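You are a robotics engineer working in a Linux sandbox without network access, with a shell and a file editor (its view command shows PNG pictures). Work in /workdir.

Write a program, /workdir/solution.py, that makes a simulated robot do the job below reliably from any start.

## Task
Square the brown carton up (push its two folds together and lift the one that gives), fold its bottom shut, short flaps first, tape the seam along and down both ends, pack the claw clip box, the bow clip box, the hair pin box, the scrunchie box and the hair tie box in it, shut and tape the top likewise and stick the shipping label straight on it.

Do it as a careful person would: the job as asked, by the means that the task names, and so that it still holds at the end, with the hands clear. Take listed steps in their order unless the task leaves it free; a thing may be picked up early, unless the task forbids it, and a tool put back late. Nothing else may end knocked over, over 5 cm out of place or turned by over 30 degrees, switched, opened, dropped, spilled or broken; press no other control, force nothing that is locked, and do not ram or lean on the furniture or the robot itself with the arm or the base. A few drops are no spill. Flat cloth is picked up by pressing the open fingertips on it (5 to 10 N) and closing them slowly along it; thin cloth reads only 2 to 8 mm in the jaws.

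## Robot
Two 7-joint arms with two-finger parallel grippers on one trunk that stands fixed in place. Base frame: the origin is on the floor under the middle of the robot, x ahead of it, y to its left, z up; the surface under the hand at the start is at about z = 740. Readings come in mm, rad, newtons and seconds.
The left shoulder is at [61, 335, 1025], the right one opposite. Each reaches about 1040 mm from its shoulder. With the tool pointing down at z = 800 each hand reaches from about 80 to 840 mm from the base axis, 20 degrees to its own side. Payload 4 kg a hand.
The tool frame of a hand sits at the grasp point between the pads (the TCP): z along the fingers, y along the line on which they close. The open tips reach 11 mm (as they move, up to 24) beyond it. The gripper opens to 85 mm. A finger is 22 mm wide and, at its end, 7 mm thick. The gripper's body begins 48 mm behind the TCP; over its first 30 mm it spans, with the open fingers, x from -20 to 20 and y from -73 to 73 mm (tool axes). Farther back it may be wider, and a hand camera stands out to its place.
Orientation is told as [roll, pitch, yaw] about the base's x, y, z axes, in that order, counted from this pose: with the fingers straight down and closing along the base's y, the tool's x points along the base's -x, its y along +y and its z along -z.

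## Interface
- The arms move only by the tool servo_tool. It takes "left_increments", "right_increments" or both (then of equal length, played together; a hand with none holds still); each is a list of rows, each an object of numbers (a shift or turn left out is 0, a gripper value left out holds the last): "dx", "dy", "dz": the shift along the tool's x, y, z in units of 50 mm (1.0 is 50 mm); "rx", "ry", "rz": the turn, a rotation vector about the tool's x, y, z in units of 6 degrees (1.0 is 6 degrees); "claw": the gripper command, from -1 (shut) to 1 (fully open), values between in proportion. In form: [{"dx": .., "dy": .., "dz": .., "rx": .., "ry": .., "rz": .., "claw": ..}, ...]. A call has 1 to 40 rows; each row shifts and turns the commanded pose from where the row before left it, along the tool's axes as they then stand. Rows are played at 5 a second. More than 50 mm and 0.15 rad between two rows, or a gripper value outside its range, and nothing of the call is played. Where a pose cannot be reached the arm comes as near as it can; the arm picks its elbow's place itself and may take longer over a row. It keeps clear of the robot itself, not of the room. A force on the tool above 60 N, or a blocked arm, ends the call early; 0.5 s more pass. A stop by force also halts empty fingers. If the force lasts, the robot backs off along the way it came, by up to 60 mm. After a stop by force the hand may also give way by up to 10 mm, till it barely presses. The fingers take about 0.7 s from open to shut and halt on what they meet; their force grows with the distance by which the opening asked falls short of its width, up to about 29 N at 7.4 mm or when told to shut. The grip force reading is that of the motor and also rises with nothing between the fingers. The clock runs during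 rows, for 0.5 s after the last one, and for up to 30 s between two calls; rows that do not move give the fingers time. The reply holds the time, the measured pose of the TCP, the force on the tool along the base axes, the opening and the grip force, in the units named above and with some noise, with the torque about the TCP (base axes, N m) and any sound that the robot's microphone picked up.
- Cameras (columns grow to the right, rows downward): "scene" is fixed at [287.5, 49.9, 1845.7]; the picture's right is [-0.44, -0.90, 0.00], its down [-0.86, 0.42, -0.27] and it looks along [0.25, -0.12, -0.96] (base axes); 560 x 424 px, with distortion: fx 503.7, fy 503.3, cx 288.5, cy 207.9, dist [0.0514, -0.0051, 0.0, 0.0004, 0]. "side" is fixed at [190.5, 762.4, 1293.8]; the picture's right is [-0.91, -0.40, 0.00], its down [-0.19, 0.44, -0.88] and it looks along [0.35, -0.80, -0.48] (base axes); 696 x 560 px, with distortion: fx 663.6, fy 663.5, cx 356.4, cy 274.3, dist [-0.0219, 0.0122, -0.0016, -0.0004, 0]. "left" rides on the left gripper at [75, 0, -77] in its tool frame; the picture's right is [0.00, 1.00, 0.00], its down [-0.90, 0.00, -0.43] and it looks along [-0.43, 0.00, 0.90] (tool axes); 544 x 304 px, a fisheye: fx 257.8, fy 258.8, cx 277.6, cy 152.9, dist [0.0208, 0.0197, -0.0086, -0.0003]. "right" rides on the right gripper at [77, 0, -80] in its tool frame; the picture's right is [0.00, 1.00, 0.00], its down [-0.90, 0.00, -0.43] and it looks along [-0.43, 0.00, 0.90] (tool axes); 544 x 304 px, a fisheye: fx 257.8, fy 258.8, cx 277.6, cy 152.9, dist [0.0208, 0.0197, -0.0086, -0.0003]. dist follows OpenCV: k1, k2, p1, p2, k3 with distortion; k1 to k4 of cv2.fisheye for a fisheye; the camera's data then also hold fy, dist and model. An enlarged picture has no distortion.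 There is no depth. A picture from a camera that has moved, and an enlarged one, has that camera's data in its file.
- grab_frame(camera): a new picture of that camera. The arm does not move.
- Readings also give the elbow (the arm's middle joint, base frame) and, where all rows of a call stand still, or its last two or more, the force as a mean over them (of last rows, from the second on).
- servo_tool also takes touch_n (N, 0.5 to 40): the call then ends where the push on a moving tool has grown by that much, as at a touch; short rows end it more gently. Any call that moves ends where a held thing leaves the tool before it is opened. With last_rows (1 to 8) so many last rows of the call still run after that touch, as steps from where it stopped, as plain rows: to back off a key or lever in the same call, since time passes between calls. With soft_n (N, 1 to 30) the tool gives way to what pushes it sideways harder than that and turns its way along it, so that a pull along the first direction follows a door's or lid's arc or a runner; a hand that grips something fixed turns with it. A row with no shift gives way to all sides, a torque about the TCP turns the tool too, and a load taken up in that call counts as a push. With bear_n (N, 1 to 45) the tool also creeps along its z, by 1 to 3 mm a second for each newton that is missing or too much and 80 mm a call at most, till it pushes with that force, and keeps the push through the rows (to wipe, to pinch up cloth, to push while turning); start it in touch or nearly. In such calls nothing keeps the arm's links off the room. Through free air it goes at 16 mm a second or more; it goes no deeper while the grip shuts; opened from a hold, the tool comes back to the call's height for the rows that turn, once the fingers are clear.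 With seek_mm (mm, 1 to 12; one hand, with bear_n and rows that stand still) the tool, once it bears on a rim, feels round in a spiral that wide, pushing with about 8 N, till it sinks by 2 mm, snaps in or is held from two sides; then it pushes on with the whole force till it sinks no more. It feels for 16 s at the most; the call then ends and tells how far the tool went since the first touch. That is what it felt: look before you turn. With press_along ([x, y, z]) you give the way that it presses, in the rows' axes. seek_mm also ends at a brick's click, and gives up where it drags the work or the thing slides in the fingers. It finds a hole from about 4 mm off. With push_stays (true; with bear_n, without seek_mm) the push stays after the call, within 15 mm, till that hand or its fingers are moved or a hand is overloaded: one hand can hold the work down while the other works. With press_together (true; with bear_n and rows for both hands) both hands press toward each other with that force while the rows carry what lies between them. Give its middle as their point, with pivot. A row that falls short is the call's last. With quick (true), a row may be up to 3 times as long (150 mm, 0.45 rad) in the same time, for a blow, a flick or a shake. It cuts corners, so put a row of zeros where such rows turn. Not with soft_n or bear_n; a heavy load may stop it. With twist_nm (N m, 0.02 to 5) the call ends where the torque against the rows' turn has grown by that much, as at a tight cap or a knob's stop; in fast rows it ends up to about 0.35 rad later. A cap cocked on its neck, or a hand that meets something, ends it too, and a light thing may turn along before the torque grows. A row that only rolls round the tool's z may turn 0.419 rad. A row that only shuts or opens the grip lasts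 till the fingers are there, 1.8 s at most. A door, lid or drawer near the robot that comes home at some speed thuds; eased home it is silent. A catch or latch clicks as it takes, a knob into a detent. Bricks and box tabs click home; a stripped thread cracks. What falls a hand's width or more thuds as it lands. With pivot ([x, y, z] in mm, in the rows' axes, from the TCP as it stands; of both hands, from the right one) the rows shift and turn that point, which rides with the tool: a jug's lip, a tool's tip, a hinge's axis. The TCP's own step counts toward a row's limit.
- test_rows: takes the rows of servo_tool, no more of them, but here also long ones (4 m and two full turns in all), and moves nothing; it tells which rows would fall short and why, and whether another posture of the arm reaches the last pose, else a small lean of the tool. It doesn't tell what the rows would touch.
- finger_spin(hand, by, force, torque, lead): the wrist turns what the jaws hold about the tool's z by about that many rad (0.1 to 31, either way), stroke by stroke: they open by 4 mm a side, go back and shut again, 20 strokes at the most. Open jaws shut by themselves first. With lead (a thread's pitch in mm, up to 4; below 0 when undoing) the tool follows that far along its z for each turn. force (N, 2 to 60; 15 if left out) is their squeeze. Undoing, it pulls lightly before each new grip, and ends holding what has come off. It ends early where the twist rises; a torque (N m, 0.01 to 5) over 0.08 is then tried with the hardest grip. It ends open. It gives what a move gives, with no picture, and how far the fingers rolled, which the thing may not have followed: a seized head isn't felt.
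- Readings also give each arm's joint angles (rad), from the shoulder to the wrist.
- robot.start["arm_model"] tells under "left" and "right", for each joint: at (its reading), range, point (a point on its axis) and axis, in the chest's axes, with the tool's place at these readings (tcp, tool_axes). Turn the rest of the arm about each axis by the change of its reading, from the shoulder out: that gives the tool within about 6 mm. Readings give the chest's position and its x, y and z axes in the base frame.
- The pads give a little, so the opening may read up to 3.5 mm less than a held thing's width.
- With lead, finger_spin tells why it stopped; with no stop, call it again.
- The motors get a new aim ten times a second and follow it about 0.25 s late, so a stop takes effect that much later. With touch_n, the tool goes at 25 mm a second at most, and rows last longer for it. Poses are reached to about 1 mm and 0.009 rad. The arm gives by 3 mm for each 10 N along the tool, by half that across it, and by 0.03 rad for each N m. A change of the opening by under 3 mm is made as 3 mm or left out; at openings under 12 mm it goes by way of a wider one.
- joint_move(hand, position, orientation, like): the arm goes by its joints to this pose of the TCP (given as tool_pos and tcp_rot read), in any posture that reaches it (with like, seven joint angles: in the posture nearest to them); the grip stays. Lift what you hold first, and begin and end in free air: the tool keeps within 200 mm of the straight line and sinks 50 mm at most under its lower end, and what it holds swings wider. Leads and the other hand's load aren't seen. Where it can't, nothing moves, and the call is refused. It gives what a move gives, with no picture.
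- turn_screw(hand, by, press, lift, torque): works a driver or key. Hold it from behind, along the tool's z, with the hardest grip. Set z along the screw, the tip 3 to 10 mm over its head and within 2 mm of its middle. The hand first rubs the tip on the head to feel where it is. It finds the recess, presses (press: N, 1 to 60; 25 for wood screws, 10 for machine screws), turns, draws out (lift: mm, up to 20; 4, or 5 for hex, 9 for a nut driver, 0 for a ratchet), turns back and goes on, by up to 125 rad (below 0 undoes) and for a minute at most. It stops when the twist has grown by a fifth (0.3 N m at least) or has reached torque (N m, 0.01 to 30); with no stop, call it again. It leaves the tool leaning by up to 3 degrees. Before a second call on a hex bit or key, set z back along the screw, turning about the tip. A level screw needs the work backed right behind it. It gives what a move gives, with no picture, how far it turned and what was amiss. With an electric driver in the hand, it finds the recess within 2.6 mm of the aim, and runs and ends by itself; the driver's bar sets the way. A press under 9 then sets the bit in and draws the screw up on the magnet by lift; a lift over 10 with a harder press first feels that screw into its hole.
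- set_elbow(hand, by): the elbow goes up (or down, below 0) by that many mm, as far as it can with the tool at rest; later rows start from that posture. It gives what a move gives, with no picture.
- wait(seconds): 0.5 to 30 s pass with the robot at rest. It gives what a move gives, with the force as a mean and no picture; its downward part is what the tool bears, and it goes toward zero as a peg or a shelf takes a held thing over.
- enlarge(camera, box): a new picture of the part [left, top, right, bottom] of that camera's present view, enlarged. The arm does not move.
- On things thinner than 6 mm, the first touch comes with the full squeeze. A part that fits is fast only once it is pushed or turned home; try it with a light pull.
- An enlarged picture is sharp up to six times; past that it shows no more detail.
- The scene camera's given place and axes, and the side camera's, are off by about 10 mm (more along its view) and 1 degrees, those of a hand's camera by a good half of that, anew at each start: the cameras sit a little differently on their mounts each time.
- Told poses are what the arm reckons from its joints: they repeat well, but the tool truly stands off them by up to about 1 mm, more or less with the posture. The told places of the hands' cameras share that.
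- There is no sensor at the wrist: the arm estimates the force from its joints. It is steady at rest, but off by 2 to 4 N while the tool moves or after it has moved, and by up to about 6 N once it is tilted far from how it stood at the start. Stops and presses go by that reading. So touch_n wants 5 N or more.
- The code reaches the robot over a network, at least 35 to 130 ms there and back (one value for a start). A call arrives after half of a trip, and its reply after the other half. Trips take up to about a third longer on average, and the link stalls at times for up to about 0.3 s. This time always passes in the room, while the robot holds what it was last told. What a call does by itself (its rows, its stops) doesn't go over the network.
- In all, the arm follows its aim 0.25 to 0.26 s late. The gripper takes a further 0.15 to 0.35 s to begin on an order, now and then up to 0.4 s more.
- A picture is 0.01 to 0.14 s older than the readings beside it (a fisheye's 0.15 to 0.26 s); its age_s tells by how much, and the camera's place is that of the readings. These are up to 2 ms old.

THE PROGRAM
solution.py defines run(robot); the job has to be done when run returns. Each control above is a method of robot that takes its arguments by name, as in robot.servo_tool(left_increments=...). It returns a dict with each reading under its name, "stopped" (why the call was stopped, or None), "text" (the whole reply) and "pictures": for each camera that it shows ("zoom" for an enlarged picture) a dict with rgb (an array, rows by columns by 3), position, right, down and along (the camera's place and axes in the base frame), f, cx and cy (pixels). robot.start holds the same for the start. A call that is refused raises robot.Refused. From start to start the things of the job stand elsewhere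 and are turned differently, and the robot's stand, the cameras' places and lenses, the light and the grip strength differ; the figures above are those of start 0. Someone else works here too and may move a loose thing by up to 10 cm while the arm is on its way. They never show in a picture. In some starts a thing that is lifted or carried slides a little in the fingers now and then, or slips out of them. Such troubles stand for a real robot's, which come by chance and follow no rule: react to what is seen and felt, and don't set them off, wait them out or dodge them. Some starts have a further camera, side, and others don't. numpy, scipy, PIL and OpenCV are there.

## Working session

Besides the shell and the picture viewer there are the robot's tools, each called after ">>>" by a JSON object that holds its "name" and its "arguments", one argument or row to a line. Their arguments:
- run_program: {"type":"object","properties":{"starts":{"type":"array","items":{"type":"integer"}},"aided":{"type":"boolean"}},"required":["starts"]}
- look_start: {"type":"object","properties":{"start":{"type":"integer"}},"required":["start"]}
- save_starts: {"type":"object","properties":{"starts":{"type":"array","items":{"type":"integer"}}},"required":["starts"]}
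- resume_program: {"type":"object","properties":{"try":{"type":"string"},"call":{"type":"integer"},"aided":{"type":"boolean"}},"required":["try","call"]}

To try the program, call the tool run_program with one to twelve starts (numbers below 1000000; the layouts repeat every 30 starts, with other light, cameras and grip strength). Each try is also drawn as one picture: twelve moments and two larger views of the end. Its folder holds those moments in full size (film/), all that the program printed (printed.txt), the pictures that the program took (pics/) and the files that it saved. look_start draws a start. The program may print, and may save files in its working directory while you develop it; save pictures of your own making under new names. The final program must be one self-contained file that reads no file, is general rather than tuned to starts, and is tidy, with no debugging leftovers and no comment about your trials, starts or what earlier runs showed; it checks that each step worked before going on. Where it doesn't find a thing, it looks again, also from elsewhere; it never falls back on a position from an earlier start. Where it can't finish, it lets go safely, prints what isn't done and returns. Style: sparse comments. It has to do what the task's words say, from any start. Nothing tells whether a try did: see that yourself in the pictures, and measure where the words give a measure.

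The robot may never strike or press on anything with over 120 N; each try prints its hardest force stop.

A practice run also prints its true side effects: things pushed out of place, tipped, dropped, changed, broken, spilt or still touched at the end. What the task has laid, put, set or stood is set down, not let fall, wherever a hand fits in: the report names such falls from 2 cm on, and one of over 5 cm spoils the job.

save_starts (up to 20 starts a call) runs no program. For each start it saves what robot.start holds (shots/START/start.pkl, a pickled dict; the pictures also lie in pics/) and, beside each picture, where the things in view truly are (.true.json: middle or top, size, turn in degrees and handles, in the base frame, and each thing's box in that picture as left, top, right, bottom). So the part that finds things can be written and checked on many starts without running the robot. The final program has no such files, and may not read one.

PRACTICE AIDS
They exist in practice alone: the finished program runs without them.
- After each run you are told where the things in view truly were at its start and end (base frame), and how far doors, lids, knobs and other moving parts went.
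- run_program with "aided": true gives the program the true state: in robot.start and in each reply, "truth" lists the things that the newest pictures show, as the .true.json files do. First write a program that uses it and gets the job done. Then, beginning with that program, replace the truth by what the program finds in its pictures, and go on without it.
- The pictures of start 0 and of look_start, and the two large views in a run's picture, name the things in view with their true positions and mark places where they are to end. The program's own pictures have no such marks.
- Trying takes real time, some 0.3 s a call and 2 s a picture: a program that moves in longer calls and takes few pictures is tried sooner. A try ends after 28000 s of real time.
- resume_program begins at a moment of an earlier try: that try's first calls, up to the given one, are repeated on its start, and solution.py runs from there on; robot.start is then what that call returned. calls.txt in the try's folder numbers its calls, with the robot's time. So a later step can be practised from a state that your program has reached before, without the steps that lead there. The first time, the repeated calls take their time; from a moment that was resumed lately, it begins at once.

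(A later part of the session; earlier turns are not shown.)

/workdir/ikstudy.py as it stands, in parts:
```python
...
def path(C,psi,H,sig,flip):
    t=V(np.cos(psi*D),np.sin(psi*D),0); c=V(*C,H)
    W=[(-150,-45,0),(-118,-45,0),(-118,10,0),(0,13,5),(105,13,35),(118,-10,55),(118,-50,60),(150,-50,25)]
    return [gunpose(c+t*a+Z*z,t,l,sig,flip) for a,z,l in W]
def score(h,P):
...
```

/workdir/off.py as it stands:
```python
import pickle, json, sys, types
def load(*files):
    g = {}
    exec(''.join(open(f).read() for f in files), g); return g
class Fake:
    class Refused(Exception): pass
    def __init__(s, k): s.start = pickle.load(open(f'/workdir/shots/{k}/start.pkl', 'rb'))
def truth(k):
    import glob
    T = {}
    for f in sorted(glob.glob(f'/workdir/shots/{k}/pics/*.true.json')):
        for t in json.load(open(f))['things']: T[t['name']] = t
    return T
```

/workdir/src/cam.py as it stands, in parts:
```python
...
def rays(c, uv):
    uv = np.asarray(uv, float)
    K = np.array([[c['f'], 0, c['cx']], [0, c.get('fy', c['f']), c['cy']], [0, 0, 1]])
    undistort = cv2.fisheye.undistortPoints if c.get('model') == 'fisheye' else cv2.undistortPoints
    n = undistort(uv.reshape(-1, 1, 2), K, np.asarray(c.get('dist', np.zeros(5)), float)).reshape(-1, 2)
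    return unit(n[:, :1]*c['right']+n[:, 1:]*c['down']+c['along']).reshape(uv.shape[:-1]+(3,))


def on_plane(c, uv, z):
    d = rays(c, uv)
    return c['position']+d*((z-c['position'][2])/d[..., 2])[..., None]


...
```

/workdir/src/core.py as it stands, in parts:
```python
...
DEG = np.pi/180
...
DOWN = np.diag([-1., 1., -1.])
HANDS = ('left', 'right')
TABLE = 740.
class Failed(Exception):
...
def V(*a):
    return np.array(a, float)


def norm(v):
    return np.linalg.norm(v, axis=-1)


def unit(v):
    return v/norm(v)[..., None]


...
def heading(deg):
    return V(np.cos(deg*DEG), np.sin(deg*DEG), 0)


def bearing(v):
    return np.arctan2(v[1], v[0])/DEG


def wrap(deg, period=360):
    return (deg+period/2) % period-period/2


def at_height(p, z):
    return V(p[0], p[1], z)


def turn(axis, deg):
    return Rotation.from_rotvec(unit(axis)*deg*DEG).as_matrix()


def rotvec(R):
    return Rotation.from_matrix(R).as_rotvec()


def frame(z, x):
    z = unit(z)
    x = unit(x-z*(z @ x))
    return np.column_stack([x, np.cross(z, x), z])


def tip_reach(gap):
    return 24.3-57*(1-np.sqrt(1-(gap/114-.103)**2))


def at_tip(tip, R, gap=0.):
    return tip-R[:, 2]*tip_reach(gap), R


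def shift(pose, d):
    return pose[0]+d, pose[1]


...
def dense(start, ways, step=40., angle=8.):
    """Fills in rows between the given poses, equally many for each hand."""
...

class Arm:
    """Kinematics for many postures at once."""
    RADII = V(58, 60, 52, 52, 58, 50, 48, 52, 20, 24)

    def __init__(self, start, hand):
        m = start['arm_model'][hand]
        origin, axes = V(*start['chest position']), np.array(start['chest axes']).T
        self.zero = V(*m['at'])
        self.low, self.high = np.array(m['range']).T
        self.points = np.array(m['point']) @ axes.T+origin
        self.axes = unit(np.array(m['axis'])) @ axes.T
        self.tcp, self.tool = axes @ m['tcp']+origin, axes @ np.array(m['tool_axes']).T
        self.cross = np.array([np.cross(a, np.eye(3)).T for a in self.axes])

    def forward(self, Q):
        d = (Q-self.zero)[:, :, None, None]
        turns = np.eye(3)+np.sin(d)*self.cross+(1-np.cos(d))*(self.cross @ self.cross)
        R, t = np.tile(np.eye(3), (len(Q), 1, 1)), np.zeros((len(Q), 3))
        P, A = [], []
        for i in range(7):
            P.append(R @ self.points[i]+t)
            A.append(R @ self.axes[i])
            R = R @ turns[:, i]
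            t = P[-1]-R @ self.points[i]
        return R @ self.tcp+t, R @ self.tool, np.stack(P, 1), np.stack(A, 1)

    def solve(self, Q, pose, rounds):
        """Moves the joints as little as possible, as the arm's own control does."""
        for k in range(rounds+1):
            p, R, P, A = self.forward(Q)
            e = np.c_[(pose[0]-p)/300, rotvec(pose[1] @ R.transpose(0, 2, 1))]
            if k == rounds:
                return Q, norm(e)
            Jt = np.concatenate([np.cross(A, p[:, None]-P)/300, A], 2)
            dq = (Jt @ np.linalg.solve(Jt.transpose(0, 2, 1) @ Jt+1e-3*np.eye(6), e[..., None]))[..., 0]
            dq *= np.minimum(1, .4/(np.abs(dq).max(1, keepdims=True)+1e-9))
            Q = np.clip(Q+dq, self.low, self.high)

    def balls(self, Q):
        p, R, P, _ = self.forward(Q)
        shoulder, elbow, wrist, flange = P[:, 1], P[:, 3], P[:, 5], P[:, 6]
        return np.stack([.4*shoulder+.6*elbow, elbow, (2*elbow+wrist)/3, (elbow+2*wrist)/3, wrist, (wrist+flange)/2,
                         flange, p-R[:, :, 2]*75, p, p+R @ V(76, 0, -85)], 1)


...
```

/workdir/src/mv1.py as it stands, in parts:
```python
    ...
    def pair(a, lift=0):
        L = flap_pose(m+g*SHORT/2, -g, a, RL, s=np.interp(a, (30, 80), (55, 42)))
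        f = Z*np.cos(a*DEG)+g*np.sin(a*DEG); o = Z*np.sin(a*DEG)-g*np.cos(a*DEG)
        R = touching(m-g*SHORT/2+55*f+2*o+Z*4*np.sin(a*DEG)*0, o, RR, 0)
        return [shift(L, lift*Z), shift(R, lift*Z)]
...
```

```bash
cd /workdir && grep -h -o "\['heard[^]]*\]" runs/037_start7/printed.txt | sort | uniq -c; cp src/core.py src/core_old.py
python3 - <<'E'
s=open('/workdir/src/core_old.py').read()
head=s[:s.index('class Arm:')]
head=head.replace('''def tip_reach(gap):''','''def first_good(options, score, good=30):
    """The first option that scores well, or else the best."""
    scored = []
    for option in options:
        scored.append((score(option), option))
        if scored[-1][0] >= good:
            return option
    return max(scored, key=lambda s: s[0])[1]


def tip_reach(gap):''').replace('''def wrap(deg''','''def across(v):
    return np.cross(Z, v)


def wrap(deg''')
body='''class Arm:
    """Kinematics for many postures at once."""
    RADII = V(58, 60, 52, 52, 58, 50, 48)
    HAND = V((0, 0, 0, 20), (0, 0, -105, 45), (0, 40, -65, 30), (0, -40, -65, 30), (76, 0, -85, 24))

    def __init__(self, start, hand):
        m = start['arm_model'][hand]
        origin, axes = V(*start['chest position']), np.array(start['chest axes']).T
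        self.zero = V(*m['at'])
        self.low, self.high = np.array(m['range']).T
        self.points = np.array(m['point']) @ axes.T+origin
        self.axes = unit(np.array(m['axis'])) @ axes.T
        self.tcp, self.tool = axes @ m['tcp']+origin, axes @ np.array(m['tool_axes']).T
        self.cross = np.array([np.cross(a, np.eye(3)).T for a in self.axes])
        self.shoulder = self.points[1]
        self.load = np.zeros((0, 4))

    def forward(self, Q):
        d = (Q-self.zero)[:, :, None, None]
        turns = np.eye(3)+np.sin(d)*self.cross+(1-np.cos(d))*(self.cross @ self.cross)
        R, t = np.tile(np.eye(3), (len(Q), 1, 1)), np.zeros((len(Q), 3))
        P, A = [], []
        for i in range(7):
            P.append(R @ self.points[i]+t)
            A.append(R @ self.axes[i])
            R = R @ turns[:, i]
            t = P[-1]-R @ self.points[i]
        return R @ self.tcp+t, R @ self.tool, np.stack(P, 1), np.stack(A, 1)

    def solve(self, Q, pose, rounds):
        """Moves the joints as little as possible, as the arm's own control does."""
        for k in range(rounds+1):
            p, R, P, A = self.forward(Q)
            e = np.c_[(pose[0]-p)/300, rotvec(pose[1] @ R.transpose(0, 2, 1))]
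            if k == rounds:
                return Q, norm(e)
            Jt = np.concatenate([np.cross(A, p[:, None]-P)/300, A], 2)
            dq = (Jt @ np.linalg.solve(Jt.transpose(0, 2, 1) @ Jt+1e-3*np.eye(6), e[..., None]))[..., 0]
            dq *= np.minimum(1, .4/(np.abs(dq).max(1, keepdims=True)+1e-9))
            Q = np.clip(Q+dq, self.low, self.high)

    def balls(self, Q):
        """Middles and radii of balls that cover the links, the fingertips, the hand and its load."""
        p, R, P, _ = self.forward(Q)
        shoulder, elbow, wrist, flange = P[:, 1], P[:, 3], P[:, 5], P[:, 6]
        links = np.stack([.4*shoulder+.6*elbow, elbow, (2*elbow+wrist)/3, (elbow+2*wrist)/3, wrist, (wrist+flange)/2, flange], 1)
        hand = np.r_[self.HAND, self.load]
        return np.concatenate([links, p[:, None]+hand[:, :3] @ R.transpose(0, 2, 1)], 1), np.r_[self.RADII, hand[:, 3]]


class Room:
    """What the arms must keep clear of: the table, the wall on its right, and boxes around things."""

    def __init__(self):
        self.wall, self.edge = -500., 200.
        self.boxes = {}
        self.put('pole', V(15, 0, 0), 0, (70, 70, 1200))

    def put(self, name, middle, yaw, size):
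        self.boxes[name] = at_height(middle, TABLE), turn(Z, yaw), V(size[0]/2, size[1]/2, size[2])

    def distance(self, P, skip=()):
        d = P[..., 1]-self.wall
        if 'table' not in skip:
            d = np.minimum(d, P[..., 2]-TABLE)
        for name, (middle, R, half) in self.boxes.items():
            if name.split()[0] not in skip:
                o = np.abs((P-middle) @ R)-half
                d = np.minimum(d, norm(np.maximum(o, 0))+np.minimum(o.max(-1), 0))
        return d


class Bot:
    """Moves the arms along poses, each a place and a rotation matrix."""

    def __init__(self, robot):
        self.robot, self.last = robot, robot.start
        self.arm = {h: Arm(robot.start, h) for h in HANDS}
        self.room = Room()
        self.random = np.random.default_rng(0)
        self.aim = {h: self.pose(h) for h in HANDS}
        self.heard = ''

    def call(self, name, **args):
        reply = getattr(self.robot, name)(**args)
        if 'left_tool_pos' in reply:
            self.last = reply
        self.heard += ' '.join(row for row in reply['text'].split('\\n') if row.startswith('heard'))
        return reply

    def pose(self, h):
        return V(*self.last[h+'_tool_pos']), Rotation.from_euler('xyz', self.last[h+'_tcp_rot']).as_matrix() @ DOWN

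    def joints(self, h):
        return V(*self.last[h+'_joint angles'])

    def force(self, h):
        return V(*self.last[h+'_wrist_force'])

    def gap(self, h):
        return self.last[h+'_finger_gap']

    def lag(self, h):
        """How far the tool stands off its aim, which grows with the force on it."""
        return self.pose(h)[0]-self.aim[h][0]

    def wait(self, seconds):
        self.call('wait', seconds=seconds)

    def rows(self, h, path, gap):
        rows, (p, R) = [], self.aim[h]
        for q, S in path:
            values = np.r_[R.T @ (q-p)/50, rotvec(R.T @ S)/DEG/6]
            rows.append(dict(zip(('dx', 'dy', 'dz', 'rx', 'ry', 'rz'), values.tolist())))
            p, R = q, S
        if gap is not None:
            rows[0]['claw'] = float(np.clip(gap/42.5-1, -1, 1))
        return rows

    def rows_off_wall(self, path):
        arm, Q = self.arm['right'], self.joints('right')[None]
        for k, pose in enumerate(path):
            Q, _ = arm.solve(Q, pose, 2)
            if arm.balls(Q)[0][0, 1, 1] < self.room.wall+68:
                return k
        return len(path)

    def play(self, paths, gaps, letting_go=False, **options):
        """Plays the rows; tells whether an expected touch ended them."""
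        done, total = 0, len(next(iter(paths.values())))
        while done < total:
            n = min(40, total-done)
            if 'right' in paths and self.rows_off_wall(paths['right'][done:done+n]) < n:
                self.call('set_elbow', hand='right', by=300)
                n = max(self.rows_off_wall(paths['right'][done:done+n]), min(n, 3))
            part = {h: p[done:done+n] for h, p in paths.items()}
            increments = {h+'_increments': self.rows(h, p, gaps.get(h)) for h, p in part.items()}
            reply = self.call('servo_tool', **increments, **options)
            done += n
            short = [row for row in reply['text'].split('\\n') if 'out of reach' in row]
            trouble = reply['stopped'] or (short and short[0])
            for h, p in part.items():
                self.aim[h] = self.pose(h) if trouble else p[-1]
            if trouble:
                if 'as much as was asked' in trouble:
                    return True
                if letting_go and 'left the tool' in trouble:
                    return self.play(dense(self.aim, {h: p[-1:] for h, p in paths.items()}, 4), gaps, True)
                raise Failed(trouble)
        return False

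    def go(self, h, *poses, step=40., angle=8., gap=None, **options):
        return self.play(dense(self.aim, {h: poses}, step, angle), {h: gap}, **options)

    def both(self, *pairs, step=40., angle=8., **options):
        ways = {h: [pair[i] for pair in pairs] for i, h in enumerate(HANDS)}
        return self.play(dense(self.aim, ways, step, angle), {}, **options)

    def nudge(self, h, d, **options):
        return self.go(h, shift(self.aim[h], d), **options)

    def grip(self, h, gap):
        self.play({h: [self.aim[h]]*6}, {h: gap}, True)

    def clearance(self, h, Q, touch, alone):
        """With touch, the hand is at work: it may meet the table and the things named."""
        B, r = self.arm[h].balls(Q)
        free = self.room.distance(B)-r
        if touch is not None:
            free[:, 7] = 1e3
            free[:, 8:] = self.room.distance(B[:, 8:], ('table', *touch))-r[8:]+15
        for side, arm in self.arm.items():
            trunk = np.linspace(at_height(arm.shoulder, 700), arm.shoulder, 6)
            free[:, 3:] = np.minimum(free[:, 3:], norm(B[:, 3:, None]-trunk).min(2)-r[3:]-55)
            if side != h and not alone:
                other, radii = arm.balls(self.joints(side)[None])
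                free = np.minimum(free, (norm(B[:, :, None]-other[0])-radii).min(2)-r+15)
        return free.min(1)

    def follow(self, h, Q, start, route, touch=None, alone=False):
        """Where each posture ends on this route, and its least margin on the way."""
        arm, margin = self.arm[h], np.full(len(Q), 1e3)
        for pose in dense({h: start}, {h: route}, 50, 10)[h]:
            Q, miss = arm.solve(Q, pose, 3)
            joint = np.minimum(Q-arm.low, arm.high-Q).min(1)*250
            margin = np.minimum.reduce([margin, joint, self.clearance(h, Q, touch, alone), 100-miss*2e4])
        return Q, margin

    def postures(self, h, route, touch, alone):
        seeds = self.random.uniform((-1.8, 0, -2, .5, -2.8, -1.9, -2.9), (1.8, 1.9, 2, 2.4, 2.8, 1.9, 2.9), (128, 7))
        seeds[0] = self.joints(h)
        Q, miss = self.arm[h].solve(seeds, route[0], 25)
        Q = Q[np.argsort(miss)[:max(1, np.sum(miss < 2e-3))]]
        return Q, self.follow(h, Q, route[0], route, touch, alone)[1]

    def ease(self, h, route, touch=('carton',)):
        """The margin that the best posture keeps on this route."""
        return self.postures(h, route, touch, True)[1].max()

    def directly(self, h, route, touch=('carton',), alone=False):
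        """The margin kept by going to the route in a straight line and along it."""
        q, there = self.follow(h, self.joints(h)[None], self.aim[h], route[:1])
        return min(there[0]+10, self.follow(h, q, route[0], route, touch, alone)[1][0])

    def stage(self, h, route, gap=None, touch=('carton',), alone=False, detour=True):
        """Goes to the route's first pose, in a posture that is good for all of it."""
        here, best = self.joints(h), self.directly(h, route, touch, alone)
        if best < 25:
            Q, along = self.postures(h, route, touch, alone)
            there = np.min([self.clearance(h, here+(Q-here)*k, None, False) for k in np.linspace(.05, 1, 20)], 0)+10
            margin = np.minimum(along, there)
            if detour and max(best, margin.max()) < min(10, along.max()-10):
                self.park(h)
                return self.stage(h, route, gap, touch, alone, False)
            for i in np.argsort(3*np.abs(Q-here).max(1)-np.minimum(margin, 55))[:8]:
                if margin[i] > max(best+8, 0) and self.jump(h, route[0], Q[i]):
                    best = margin[i]
                    break
        if best < 0:
            raise Failed(f'the {h} arm has no clear way')
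        self.go(h, route[0], self.aim[h] if False else route[0], gap=gap)
        return best

    def stage_both(self, pairs, gap):
        for i, h in enumerate(HANDS):
            self.stage(h, [pair[i] for pair in pairs], gap, alone=True)

    def ease_both(self, pairs):
        return min(self.ease(h, [pair[i] for pair in pairs]) for i, h in enumerate(HANDS))

    def park(self, h, gap=None):
        place = V(430, 330 if h == 'left' else -300, 1110)
        poses = [(place, frame(-Z, heading(yaw))) for yaw in (0, 60, -60, 120, -120)]
        self.stage(h, [max(poses, key=lambda pose: min(self.directly(h, [pose]), 40))], gap, detour=False)

    def jump(self, h, pose, like):
        angles = Rotation.from_matrix(pose[1] @ DOWN.T).as_euler('xyz')
        try:
            reply = self.call('joint_move', hand=h, position=pose[0].tolist(), orientation=angles.tolist(), like=like.tolist())
        except self.robot.Refused:
            return False
        self.aim[h] = self.pose(h)
        if reply['stopped']:
            raise Failed(reply['stopped'])
        return True
'''.replace("route[0], self.aim[h] if False else route[0], gap=gap","route[0], gap=gap")
open('/workdir/src/core.py','w').write(head+body)
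E
```

```text
      1 ['heard: rip, rip']
      1 ['heard: snap']
```

```bash
cd /workdir && cat > src/geo.py <<'E'


LONG, SHORT, HIGH, FLAP, FLAT = 213.5, 153.5, 95., 73., 357.
SEAM = heading(45)
TOP_UPSIDE_DOWN, TOP_UPRIGHT = TABLE+FLAP+HIGH+1, TABLE+HIGH
GUN_AXIS, LABEL_HEIGHT, TRAY_FLOOR = TABLE+29, TABLE+75, TABLE+4
BOXES = {'claw clip box': V(85, 46, 34), 'bow clip box': V(80, 50, 26), 'hair pin box': V(70, 36, 20),
         'scrunchie box': V(54, 54, 34), 'hair tie box': V(75, 40, 28)}


def lean(n, r, deg):
    """Fingers toward n, the hand standing back along r by deg, its camera on the outer side."""
    c, s = np.cos(deg*DEG), np.sin(deg*DEG)
    return frame(n*c-r*s, -n*s-r*c)


def touching(point, normal, R, gap=0.):
    """The pose in which the fingertips just meet a face."""
    return at_tip(point+normal*(10*abs(R[:, 0] @ normal)+(gap/2+6)*abs(R[:, 1] @ normal)), R, gap)


def on_flap(hinge, inward, angle, R, out=55):
    c, s = np.cos(angle*DEG), np.sin(angle*DEG)
    normal = Z*s-inward*c
    return touching(hinge+out*(Z*c+inward*s)+2*normal, normal, R)


def lifted(pair, height):
    return [shift(pose, height*Z) for pose in pair]


def at_folds(fold, u, angle, sides, slack=0., slide=0.):
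    """Both hands on the flat carton's folds while the right one rises by angle."""
    v = across(u)
    press = np.interp(angle, (25, 50), (17, 2))-slack
    fold = fold+u*slide
    diagonal = (210+147*np.cos(angle*DEG))*u+147*np.sin(angle*DEG)*Z
    tilt = turn(v, -np.arcsin(unit(diagonal)[2])/DEG*np.interp(angle, (15, 50), (0, .6)))
    left = turn(v, np.interp(angle, (40, 90), (0, -38))) @ frame(-Z, sides[0]*v)
    right = tilt @ frame(-Z, sides[1]*v)
    return [at_tip(fold+(press-7)*u+np.interp(angle, (40, 90), (1.5, 5.5))*Z, left),
            at_tip(fold+diagonal+5*Z+tilt @ u*(7-press)+right[:, 2]*np.interp(angle, (25, 50), (3.5, 12)), right)]


def at_right_wall(fold, u, angle, side):
    c, s = np.cos(angle*DEG), np.sin(angle*DEG)
    return at_tip(fold+(216+max(147*c, 127*c))*u+(127*s+3)*Z, frame(-Z, side*across(u)))


def squeezing(place, u, roll, tilt, slope, half, raised=0., inward=0.):
    """Both hands on the end walls. Roll is 0 lying, 90 bottom up, 180 lying again and 270 upright."""
    bottom = turn(u, -roll) @ -across(u)
    reach = HIGH/2+(FLAP if roll < 90 or bottom[2] > 0 else 0)
    height = reach*abs(bottom[2])+(SHORT/2+1.75)*np.sqrt(max(0, 1-bottom[2]**2))
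    middle = at_height(place, TABLE+height+raised)-inward*bottom
    poses = []
    for n in (u, -u):
        R = lean(n, turn(u, tilt) @ Z, slope)
        poses.append(at_tip(middle-n*half+R[:, 0]*10, R, 56))
    return poses


def turning(start, end, tilt, slope):
    """Pairs of poses that come to the carton, carry it from start to end, and leave it."""
    (a, u, roll), (b, w, next_roll) = start, end
    inward = 22*(next_roll == 270)
    lift = 7*(next_roll != roll)

    def pair(k, half, raised=0.):
        rolled = (next_roll-roll)*k
        axis = turn(Z, wrap(bearing(w)-bearing(u))*k) @ u
        return squeezing(a+(b-a)*k, axis, roll+rolled, tilt-rolled, slope, half, raised, inward)

    def over(k):
        return lifted(pair(k, 150), 1010-pair(k, 150)[0][0][2])

    hold = LONG/2-3.25
    return ([over(0), pair(0, 138), pair(0, 118)],
            [pair(0, hold)]+[pair(k, hold, lift+1.5) for k in np.linspace(0, 1, 19)]+[pair(1, hold, -1)],
            [pair(1, 113), pair(1, 138), over(1)])


def at_short_flaps(place, t, top, angle):
    return [on_flap(at_height(place, top-5)-n*LONG/2, n, angle, lean(n, Z, 72)) for n in (-t, t)]


def at_long_flap(place, t, top, h, angle):
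    g = across(t)
    middle = at_height(place+30*t, top-2)
    if h == 'left':
        return on_flap(middle+g*SHORT/2, -g, angle, lean(-g, Z, 48), np.interp(angle, (30, 80), (55, 42)))
    return on_flap(middle-g*SHORT/2, g, angle, frame(-Z, t))


def on_short_flaps(place, t, top):
    g = across(t)
    return at_tip(at_height(place, top-5)-43*g, lean(-g, Z, 75) @ turn(Z, 180), 85)


def on_seam(place, t, top):
    return at_tip(at_height(place+30*t, top), frame(-Z, t), 30)


def beside_seam(place, t, top):
    g = across(t)
    return at_tip(at_height(place+10*t-58*g, top+4), frame(lean(g, Z, 55)[:, 2], t))


def gun_grip(slant, reach=181., depth=3.):
    """The tool's pose in the gun's axes, which stand at the roller: x from the handle, z along the roller."""
    return V(-reach, 30, depth), frame(X*np.sin(slant*DEG)-Z*np.cos(slant*DEG), X)


def holding_gun(roller, axes, grip):
    return roller+axes @ grip[0], axes @ grip[1]


def hanging(t, tilt):
    return frame(across(t), -(Z*np.cos(tilt*DEG)+t*np.sin(tilt*DEG)))


# Places of the roller: along the seam, above the top, and the gun's tilt.
TAPE_START = (-165, 60, 0), (-150, -45, 0), (-130, -45, 0)
TAPE_FIRST_END = (-109, -45, 0), (-110, -2, 0), (-116, 10, 0), (-112, 18, 0), (-100, 18, 0), (-100, 7.5, 0), (-45, 7.5, 0)
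TAPE_TOP = (20, 7.5, 10), (95, 8, 40)
TAPE_FAR_END = (104, 8, 50), (112, 13, 52), (124, 8, 57), (126, -14, 62), (108, -16, 62), (108, -60, 62)
TAPE_LEAVE = (150, -58, 44), (155, 60, 25), (60, 70, 0)


def taping(place, t, top, grip, *stretches):
    return [holding_gun(at_height(place+a*t, top+z), hanging(t, tilt), grip) for s in stretches for a, z, tilt in s]


def label_pinch(side):
    """The tool's pose in the label's axes (x toward its far end, z up), pointing side degrees to the right of x."""
    d = heading(-side)
    return at_tip(V(-33, min(side, 45)*12/45, 0), frame(d, across(d)))
E
cat > tmp/st3.py <<'E'
import sys; sys.path.insert(0,'/workdir')
from off import *
globals().update(load('src/core.py','src/geo.py'))
from multiprocessing import Pool
ALL=(TAPE_START,TAPE_FIRST_END,TAPE_TOP,TAPE_FAR_END,TAPE_LEAVE)
def tp(top,s): return lambda b,c: b.ease('left',taping(c,SEAM,top,gun_grip(s),*ALL))
def tu(r0,r1,u0,u1,tilt,slope): return lambda b,c: b.ease_both(sum(turning((c,u0,r0),(c,u1,r1),tilt,slope),[]))
def sf(t,top): return lambda b,c: b.ease_both([lifted(at_short_flaps(c,t,top,-25),90)]+[at_short_flaps(c,t,top,a) for a in (-25,60,135)])
J={'tapeB8':tp(909,8),'tapeT8':tp(835,8),'tapeT20':tp(835,20),'tapeT38':tp(835,38),'tapeB38':tp(909,38),
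 'tip0':tu(0,90,-Y,-Y,40,50),'tip1':tu(90,180,-Y,-Y,45,50),'tip2':tu(180,270,-Y,-Y,45,50),'yaw':tu(90,90,-Y,-SEAM,0,55),'yawU':tu(270,270,-Y,-SEAM,0,55),
 'sfY':sf(Y,909),'sf45':sf(SEAM,909),
 'holdR':lambda b,c:b.ease('right',[shift(on_short_flaps(c,SEAM,909),110*Z),on_short_flaps(c,SEAM,909)]),
 'longR':lambda b,c:b.ease('right',[shift(at_long_flap(c,SEAM,909,'right',-25),60*Z)]+[at_long_flap(c,SEAM,909,'right',a) for a in (-25,40,90)]+[on_seam(c,SEAM,909),beside_seam(c,SEAM,909)]),
 'longL':lambda b,c:b.ease('left',[shift(at_long_flap(c,SEAM,909,'left',-25),90*Z)]+[at_long_flap(c,SEAM,909,'left',a) for a in (-25,40,98)])}
def job(a):
    b=Bot(Fake(7)); b.room.wall=-600
    return J[a[0]](b,V(a[1],a[2],0))
if __name__=='__main__':
    print('y=-160,-100,-40,20 | x=420 470 520 570 620')
    with Pool() as p:
        for n in sys.argv[1:] or J:
            r=np.array(p.map(job,[(n,x,y) for y in (-160,-100,-40,20) for x in (420,470,520,570,620)])).reshape(4,5)
            print('%-8s'%n,' |'.join(''.join('%4.0f'%np.clip(v,-99,99) for v in row) for row in r))
E
time OMP_NUM_THREADS=1 python3 tmp/st3.py
```

```text
y=-160,-100,-40,20 | x=420 470 520 570 620
tapeB8    -17  19  64  99  99 | -45   5  55  99  99 | -43   6  48  69  95 | -99 -99   9  34  62
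tapeT8    -17  19  64  88  90 | -45   5  55  90  99 | -99   6  37  64  91 | -99 -99   2  28  57
tapeT20    -1  35  78  99  99 | -34  16  66  99  99 | -34  16  57  80  99 | -99 -99  19  45  73
tapeT38    45  81  98  99  99 |   6  53  99  99  99 |  -0  50  99  99  99 |   3  52  75  99  97
tapeB38    45  81  99  99  99 |   6  53  99  99  99 |  -0  50  99  99  99 |   4  52  99  99  83
tip0      -30 -99 -99 -99 -99 | -99   2 -99 -99 -99 | -99  11 -81 -99 -99 | -99   9  16 -99 -99
tip1      -99 -72 -99 -99 -99 | -99  10 -99 -99 -99 | -99 -75  18 -76 -99 | -99 -18  35 -16 -99
tip2      -99 -99 -99 -99 -99 | -99 -99 -99 -99 -99 | -99 -99  16 -81 -99 | -99 -99  18 -12 -99
yaw       -99 -99 -99 -99 -99 | -99 -99 -99 -99 -99 | -99 -99 -99 -99 -99 | -99 -99 -99 -99 -99
yawU      -99 -99 -99 -99 -99 | -99 -99 -99 -99 -99 | -99 -99 -99 -99 -99 | -99 -99 -99 -99 -99
sfY        99  99  99  99  99 |  99  99  99  99  99 |  99  99  99  99  99 |  99  99  99  99  99
sf45       51 -99 -99 -99 -99 |  60  39 -99 -99 -99 |  74  58 -99 -99 -99 |  90  65   5 -99 -99
holdR      99  99  99  99  99 |  99  99  99  99  99 |  99  99  99  99  99 |  99  99  99  99  88
longR      99  99  89  36 -99 |  99  99  99  43 -99 |  99  99  99  41 -99 |  99  99  79 -99 -99
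longL      73  93  99  99  99 |  41  64  90  99  99 |  15  41  70  99  99 | -56  26  57  90  99
real	0m19.360s
user	0m34.559s
sys	0m0.325s
```

```bash
cd /workdir && grep -h "tip_over" runs/020_start7/solution.py | tail -1; cat > tmp/st4.py <<'E'
import sys; sys.path.insert(0,'/workdir')
from off import *
globals().update(load('src/core.py','src/geo.py'))
from multiprocessing import Pool
def job(a):
    r0,r1,u0,u1,tilt,slope,x,y=a; c=V(x,y,0)
    b=Bot(Fake(7)); b.room.wall=-600
    A,B,C=turning((c,heading(u0),r0),(c,heading(u1),r1),tilt,slope)
    P=A[1:]+B+C[:2]
    return [b.ease(h,[p[i] for p in P]) for i,h in enumerate(HANDS)]
if __name__=='__main__':
    print('y=-100,-30 | x=470 520 570 (L/R)')
    with Pool() as p:
        O=[(180,270,-90,-90,t,s) for s in (30,40,50) for t in (45,55,65,75)]+[(270,270,-90,-135,t,s) for s in (40,55,70) for t in (-30,0,30,50)]
        for o in O:
            r=np.array(p.map(job,[o+(x,y) for y in (-100,-30) for x in (470,520,570)])).reshape(2,3,2)
            print('%-32s'%(o,),' |'.join(''.join('%4.0f/%-4.0f'%tuple(np.clip(v,-99,99)) for v in row) for row in r))
E
time OMP_NUM_THREADS=1 python3 tmp/st4.py
```

```text
    tip_over(b, at_height(c, 861), u, V(500, -20, 861), heading(-135), rho=0, g=60, roll=0)
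y=-100,-30 | x=470 520 570 (L/R)
(180, 270, -90, -90, 45, 30)       47/14    72/14    72/14   |  46/49    72/72    72/54  
(180, 270, -90, -90, 55, 30)       39/14    72/14    72/14   |  39/42    72/72    72/72  
(180, 270, -90, -90, 65, 30)       36/14    61/14    61/14   |  35/39    61/61    61/61  
(180, 270, -90, -90, 75, 30)       33/14    49/14    49/14   |  33/36    49/49    49/49  
(180, 270, -90, -90, 45, 40)       15/30    53/45    89/28   |  12/13    51/50    89/48  
(180, 270, -90, -90, 55, 40)        4/20    42/45    80/45   |   0/1     38/37    77/74  
(180, 270, -90, -90, 65, 40)        2/16    38/45    71/45   | -99/-99   33/32    70/69  
(180, 270, -90, -90, 75, 40)        1/13    37/45    55/45   | -99/-99   30/30    55/55  
(180, 270, -90, -90, 45, 50)      -99/-99   33/31    71/23   | -99/-99   25/20    64/51  
(180, 270, -90, -90, 55, 50)      -99/-99   17/13    54/50   | -99/-99    8/2     47/41  
(180, 270, -90, -90, 65, 50)      -99/-99   11/7     47/42   | -99/-99    2/-99   39/33  
(180, 270, -90, -90, 75, 50)      -99/-99   16/3     50/39   | -99/-99  -42/-99   36/29  
(270, 270, -90, -135, -30, 40)    -99/-56  -99/32   -99/45   | -99/-99  -99/15   -99/55  
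(270, 270, -90, -135, 0, 40)       95/-99  -99/-99  -99/-96  |  93/-99  -99/-99  -99/-99 
(270, 270, -90, -135, 30, 40)      61/-99   99/-99   83/-99  |  60/-99   99/-99   94/-99 
(270, 270, -90, -135, 50, 40)      27/-99   65/-99   82/-99  |  25/-99   64/-99   82/-99 
(270, 270, -90, -135, -30, 55)    -99/36   -99/73   -99/99   | -99/24   -99/63   -99/99  
(270, 270, -90, -135, 0, 55)       99/-99   75/-99  -99/33   |  99/-99   96/2    -99/39  
(270, 270, -90, -135, 30, 55)      47/-99   85/-99   99/-99  |  35/-99   75/-99   99/1   
(270, 270, -90, -135, 50, 55)     -99/-99   35/-99   72/-99  | -99/-99   22/-99   61/-99 
(270, 270, -90, -135, -30, 70)    -99/83   -99/99   -99/99   | -99/80   -99/99   -99/99  
(270, 270, -90, -135, 0, 70)       99/10    99/43   -99/81   |  99/25    99/57    90/93  
(270, 270, -90, -135, 30, 70)      61/-99   96/-54   99/29   |  36/5     73/36    99/64  
(270, 270, -90, -135, 50, 70)       8/-99   38/-99   71/-81  | -99/-99   10/-99   47/24  
real	0m11.757s
user	0m22.438s
sys	0m0.211s
```

```bash
cd /workdir && python3 - <<'E'
from off import *
globals().update(load('src/core.py','src/cam.py'))
c=Fake(31).start['pictures']['side']; s=c['rgb'].shape[1]/600
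for z in (640,665,690): print(z,on_plane(c,V(537,228)*s,z).round(),on_plane(c,V(395,177)*s,z).round())
a=rays(c,V(526,190)*s); b=rays(c,V(556,190)*s); print(norm(a-b)*norm(c['position']-V(20,0,740)))
print(Bot(Fake(31)).arm['right'].shoulder)
E
python3 - <<'E'
import re
s=open('/workdir/src/geo.py').read()
a=s.index('def squeezing'); b=s.index('def at_short_flaps')
s=s[:a]+'''def turning(start, end, h, tilt, slope, side):
    """One hand's poses that come to an end wall, carry the carton from start to end, and leave it.

    Start and end hold a place, the long axis and a roll: 0 lying, 90 bottom up, 180 lying again, 270 upright.
    """
    (a, u, roll), (b, w, next_roll) = start, end

    def pose(k, half, raised=0.):
        rolled = (next_roll-roll)*k
        axis = turn(Z, wrap(bearing(w)-bearing(u))*k) @ u
        bottom = turn(axis, -roll-rolled) @ -across(axis)
        height = (HIGH/2+FLAP*(bottom[2] > 0))*abs(bottom[2])+(SHORT/2+1.75)*norm(bottom[:2])
        middle = at_height(a+(b-a)*k, TABLE+height+raised)-20*(next_roll == 270)*bottom
        n = axis if h == 'left' else -axis
        return touching(middle-n*half, -n, lean(n, turn(axis, tilt-rolled) @ Z, slope) @ turn(Z, side), 56)

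    def over(k):
        return shift(pose(k, 150), Z*(1000-pose(k, 150)[0][2]))

    hold, lift = LONG/2-3.25, 1.5+7*(next_roll != roll)
    return ([over(0), pose(0, 135), pose(0, 118)],
            [pose(0, hold)]+[pose(k, hold, lift) for k in np.linspace(0, 1, 19)]+[pose(1, hold, -1)],
            [pose(1, 113), pose(1, 135), over(1)])


'''+s[b:]
open('/workdir/src/geo.py','w').write(s)
E
cat > tmp/st4.py <<'E'
import sys; sys.path.insert(0,'/workdir')
from off import *
globals().update(load('src/core.py','src/geo.py'))
from multiprocessing import Pool
ALL=(TAPE_START[1:],TAPE_FIRST_END,TAPE_TOP,TAPE_FAR_END,TAPE_LEAVE)
def job(a):
    c=V(*a[-2:],0); b=Bot(Fake(7)); b.room.wall=-640
    if len(a)==5: return [b.ease('left',taping(c,heading(a[0]),top,gun_grip(a[1]),*ALL)) for top in (835,909)]
    r0,r1,u0,u1,tilt,slope,side,x,y=a
    return [b.ease(h,sum(turning((c,heading(u0),r0),(c,heading(u1),r1),h,tilt,slope,side),[])) for h in HANDS]
if __name__=='__main__':
    print('y=-100,-30 | x=455 520 570 (L/R)')
    with Pool() as p:
        O=[(180,270,-90,-90,t,s,d) for d in (0,180) for s in (25,35) for t in (45,60)]+[(270,270,-90,-130,t,s,d) for d in (0,180) for s in (35,65) for t in (-30,15)]+[(psi,s,0) for psi in (25,33,40) for s in (8,38)]
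        for o in O:
            r=np.array(p.map(job,[o+(x,y) for y in (-100,-30) for x in (455,520,570)])).reshape(2,3,2)
            print('%-36s'%(o,),' |'.join(''.join('%4.0f/%-4.0f'%tuple(np.clip(v,-99,99)) for v in row) for row in r))
E
time OMP_NUM_THREADS=1 python3 tmp/st4.py
```

```text
640 [-242. -152.  640.] [-121. -568.  640.]
665 [-201. -117.  665.] [ -85. -516.  665.]
690 [-160.  -81.  690.] [ -48. -463.  690.]
51.73489391284213
[  58.7 -335.3 1024.8]
y=-100,-30 | x=455 520 570 (L/R)
(180, 270, -90, -90, 45, 25, 0)        34/22    67/19    67/14   |  45/50    67/55    67/44  
(180, 270, -90, -90, 60, 25, 0)        16/29    65/25    65/18   |  28/41    65/65    65/65  
(180, 270, -90, -90, 45, 35, 0)         6/24    57/12    84/-45  |  11/17    62/45    84/29  
(180, 270, -90, -90, 60, 35, 0)       -99/27    34/29    74/26   | -99/0     39/47    77/63  
(180, 270, -90, -90, 45, 25, 180)      34/17    67/14    67/12   |  44/56    67/55    67/47  
(180, 270, -90, -90, 60, 25, 180)      16/23    65/29    65/25   |  28/42    65/65    65/58  
(180, 270, -90, -90, 45, 35, 180)       6/26    58/12    84/-20  |  11/18    62/45    84/31  
(180, 270, -90, -90, 60, 35, 180)     -99/27    34/35    74/29   | -99/2     39/48    77/57  
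(270, 270, -90, -130, -30, 35, 0)     -99/7    -99/49   -99/50   | -99/-99  -99/31   -99/68  
(270, 270, -90, -130, 15, 35, 0)       89/-99   71/-99  -99/-99  |  91/-99   56/-99  -99/-99 
(270, 270, -90, -130, -30, 65, 0)     -99/81   -99/54   -99/12   | -99/74   -99/72   -99/30  
(270, 270, -90, -130, 15, 65, 0)       98/-99   99/2     99/38   |  79/-99   99/23    99/56  
(270, 270, -90, -130, -30, 35, 180)   -99/6    -99/50   -99/41   | -99/-99  -99/31   -99/68  
(270, 270, -90, -130, 15, 35, 180)     90/-99   71/-99  -99/-99  |  91/-99   56/-99  -99/-99 
(270, 270, -90, -130, -30, 65, 180)   -99/81   -99/54   -99/12   | -99/74   -99/72   -99/30  
(270, 270, -90, -130, 15, 65, 180)     98/-99   99/3     99/40   |  80/-99   99/24    99/56  
(25, 8, 0)                             10/16    36/42    62/67   | -99/-99  -99/1     25/31  
(25, 38, 0)                            80/80   -99/-99  -99/-99  |  39/72   -99/-99  -99/-99 
(33, 8, 0)                             28/32    54/59    76/80   | -99/-99    7/13    32/38  
(33, 38, 0)                            62/62    99/99   -99/-99  |  54/69    80/99   -99/-99 
(40, 8, 0)                             10/10    67/74    91/96   | -99/3     22/28    47/53  
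(40, 38, 0)                            50/50    99/99    99/99   |  51/51    94/99    99/99  
real	0m12.:00s
user	0m24.847s
sys	0m0.195s
```

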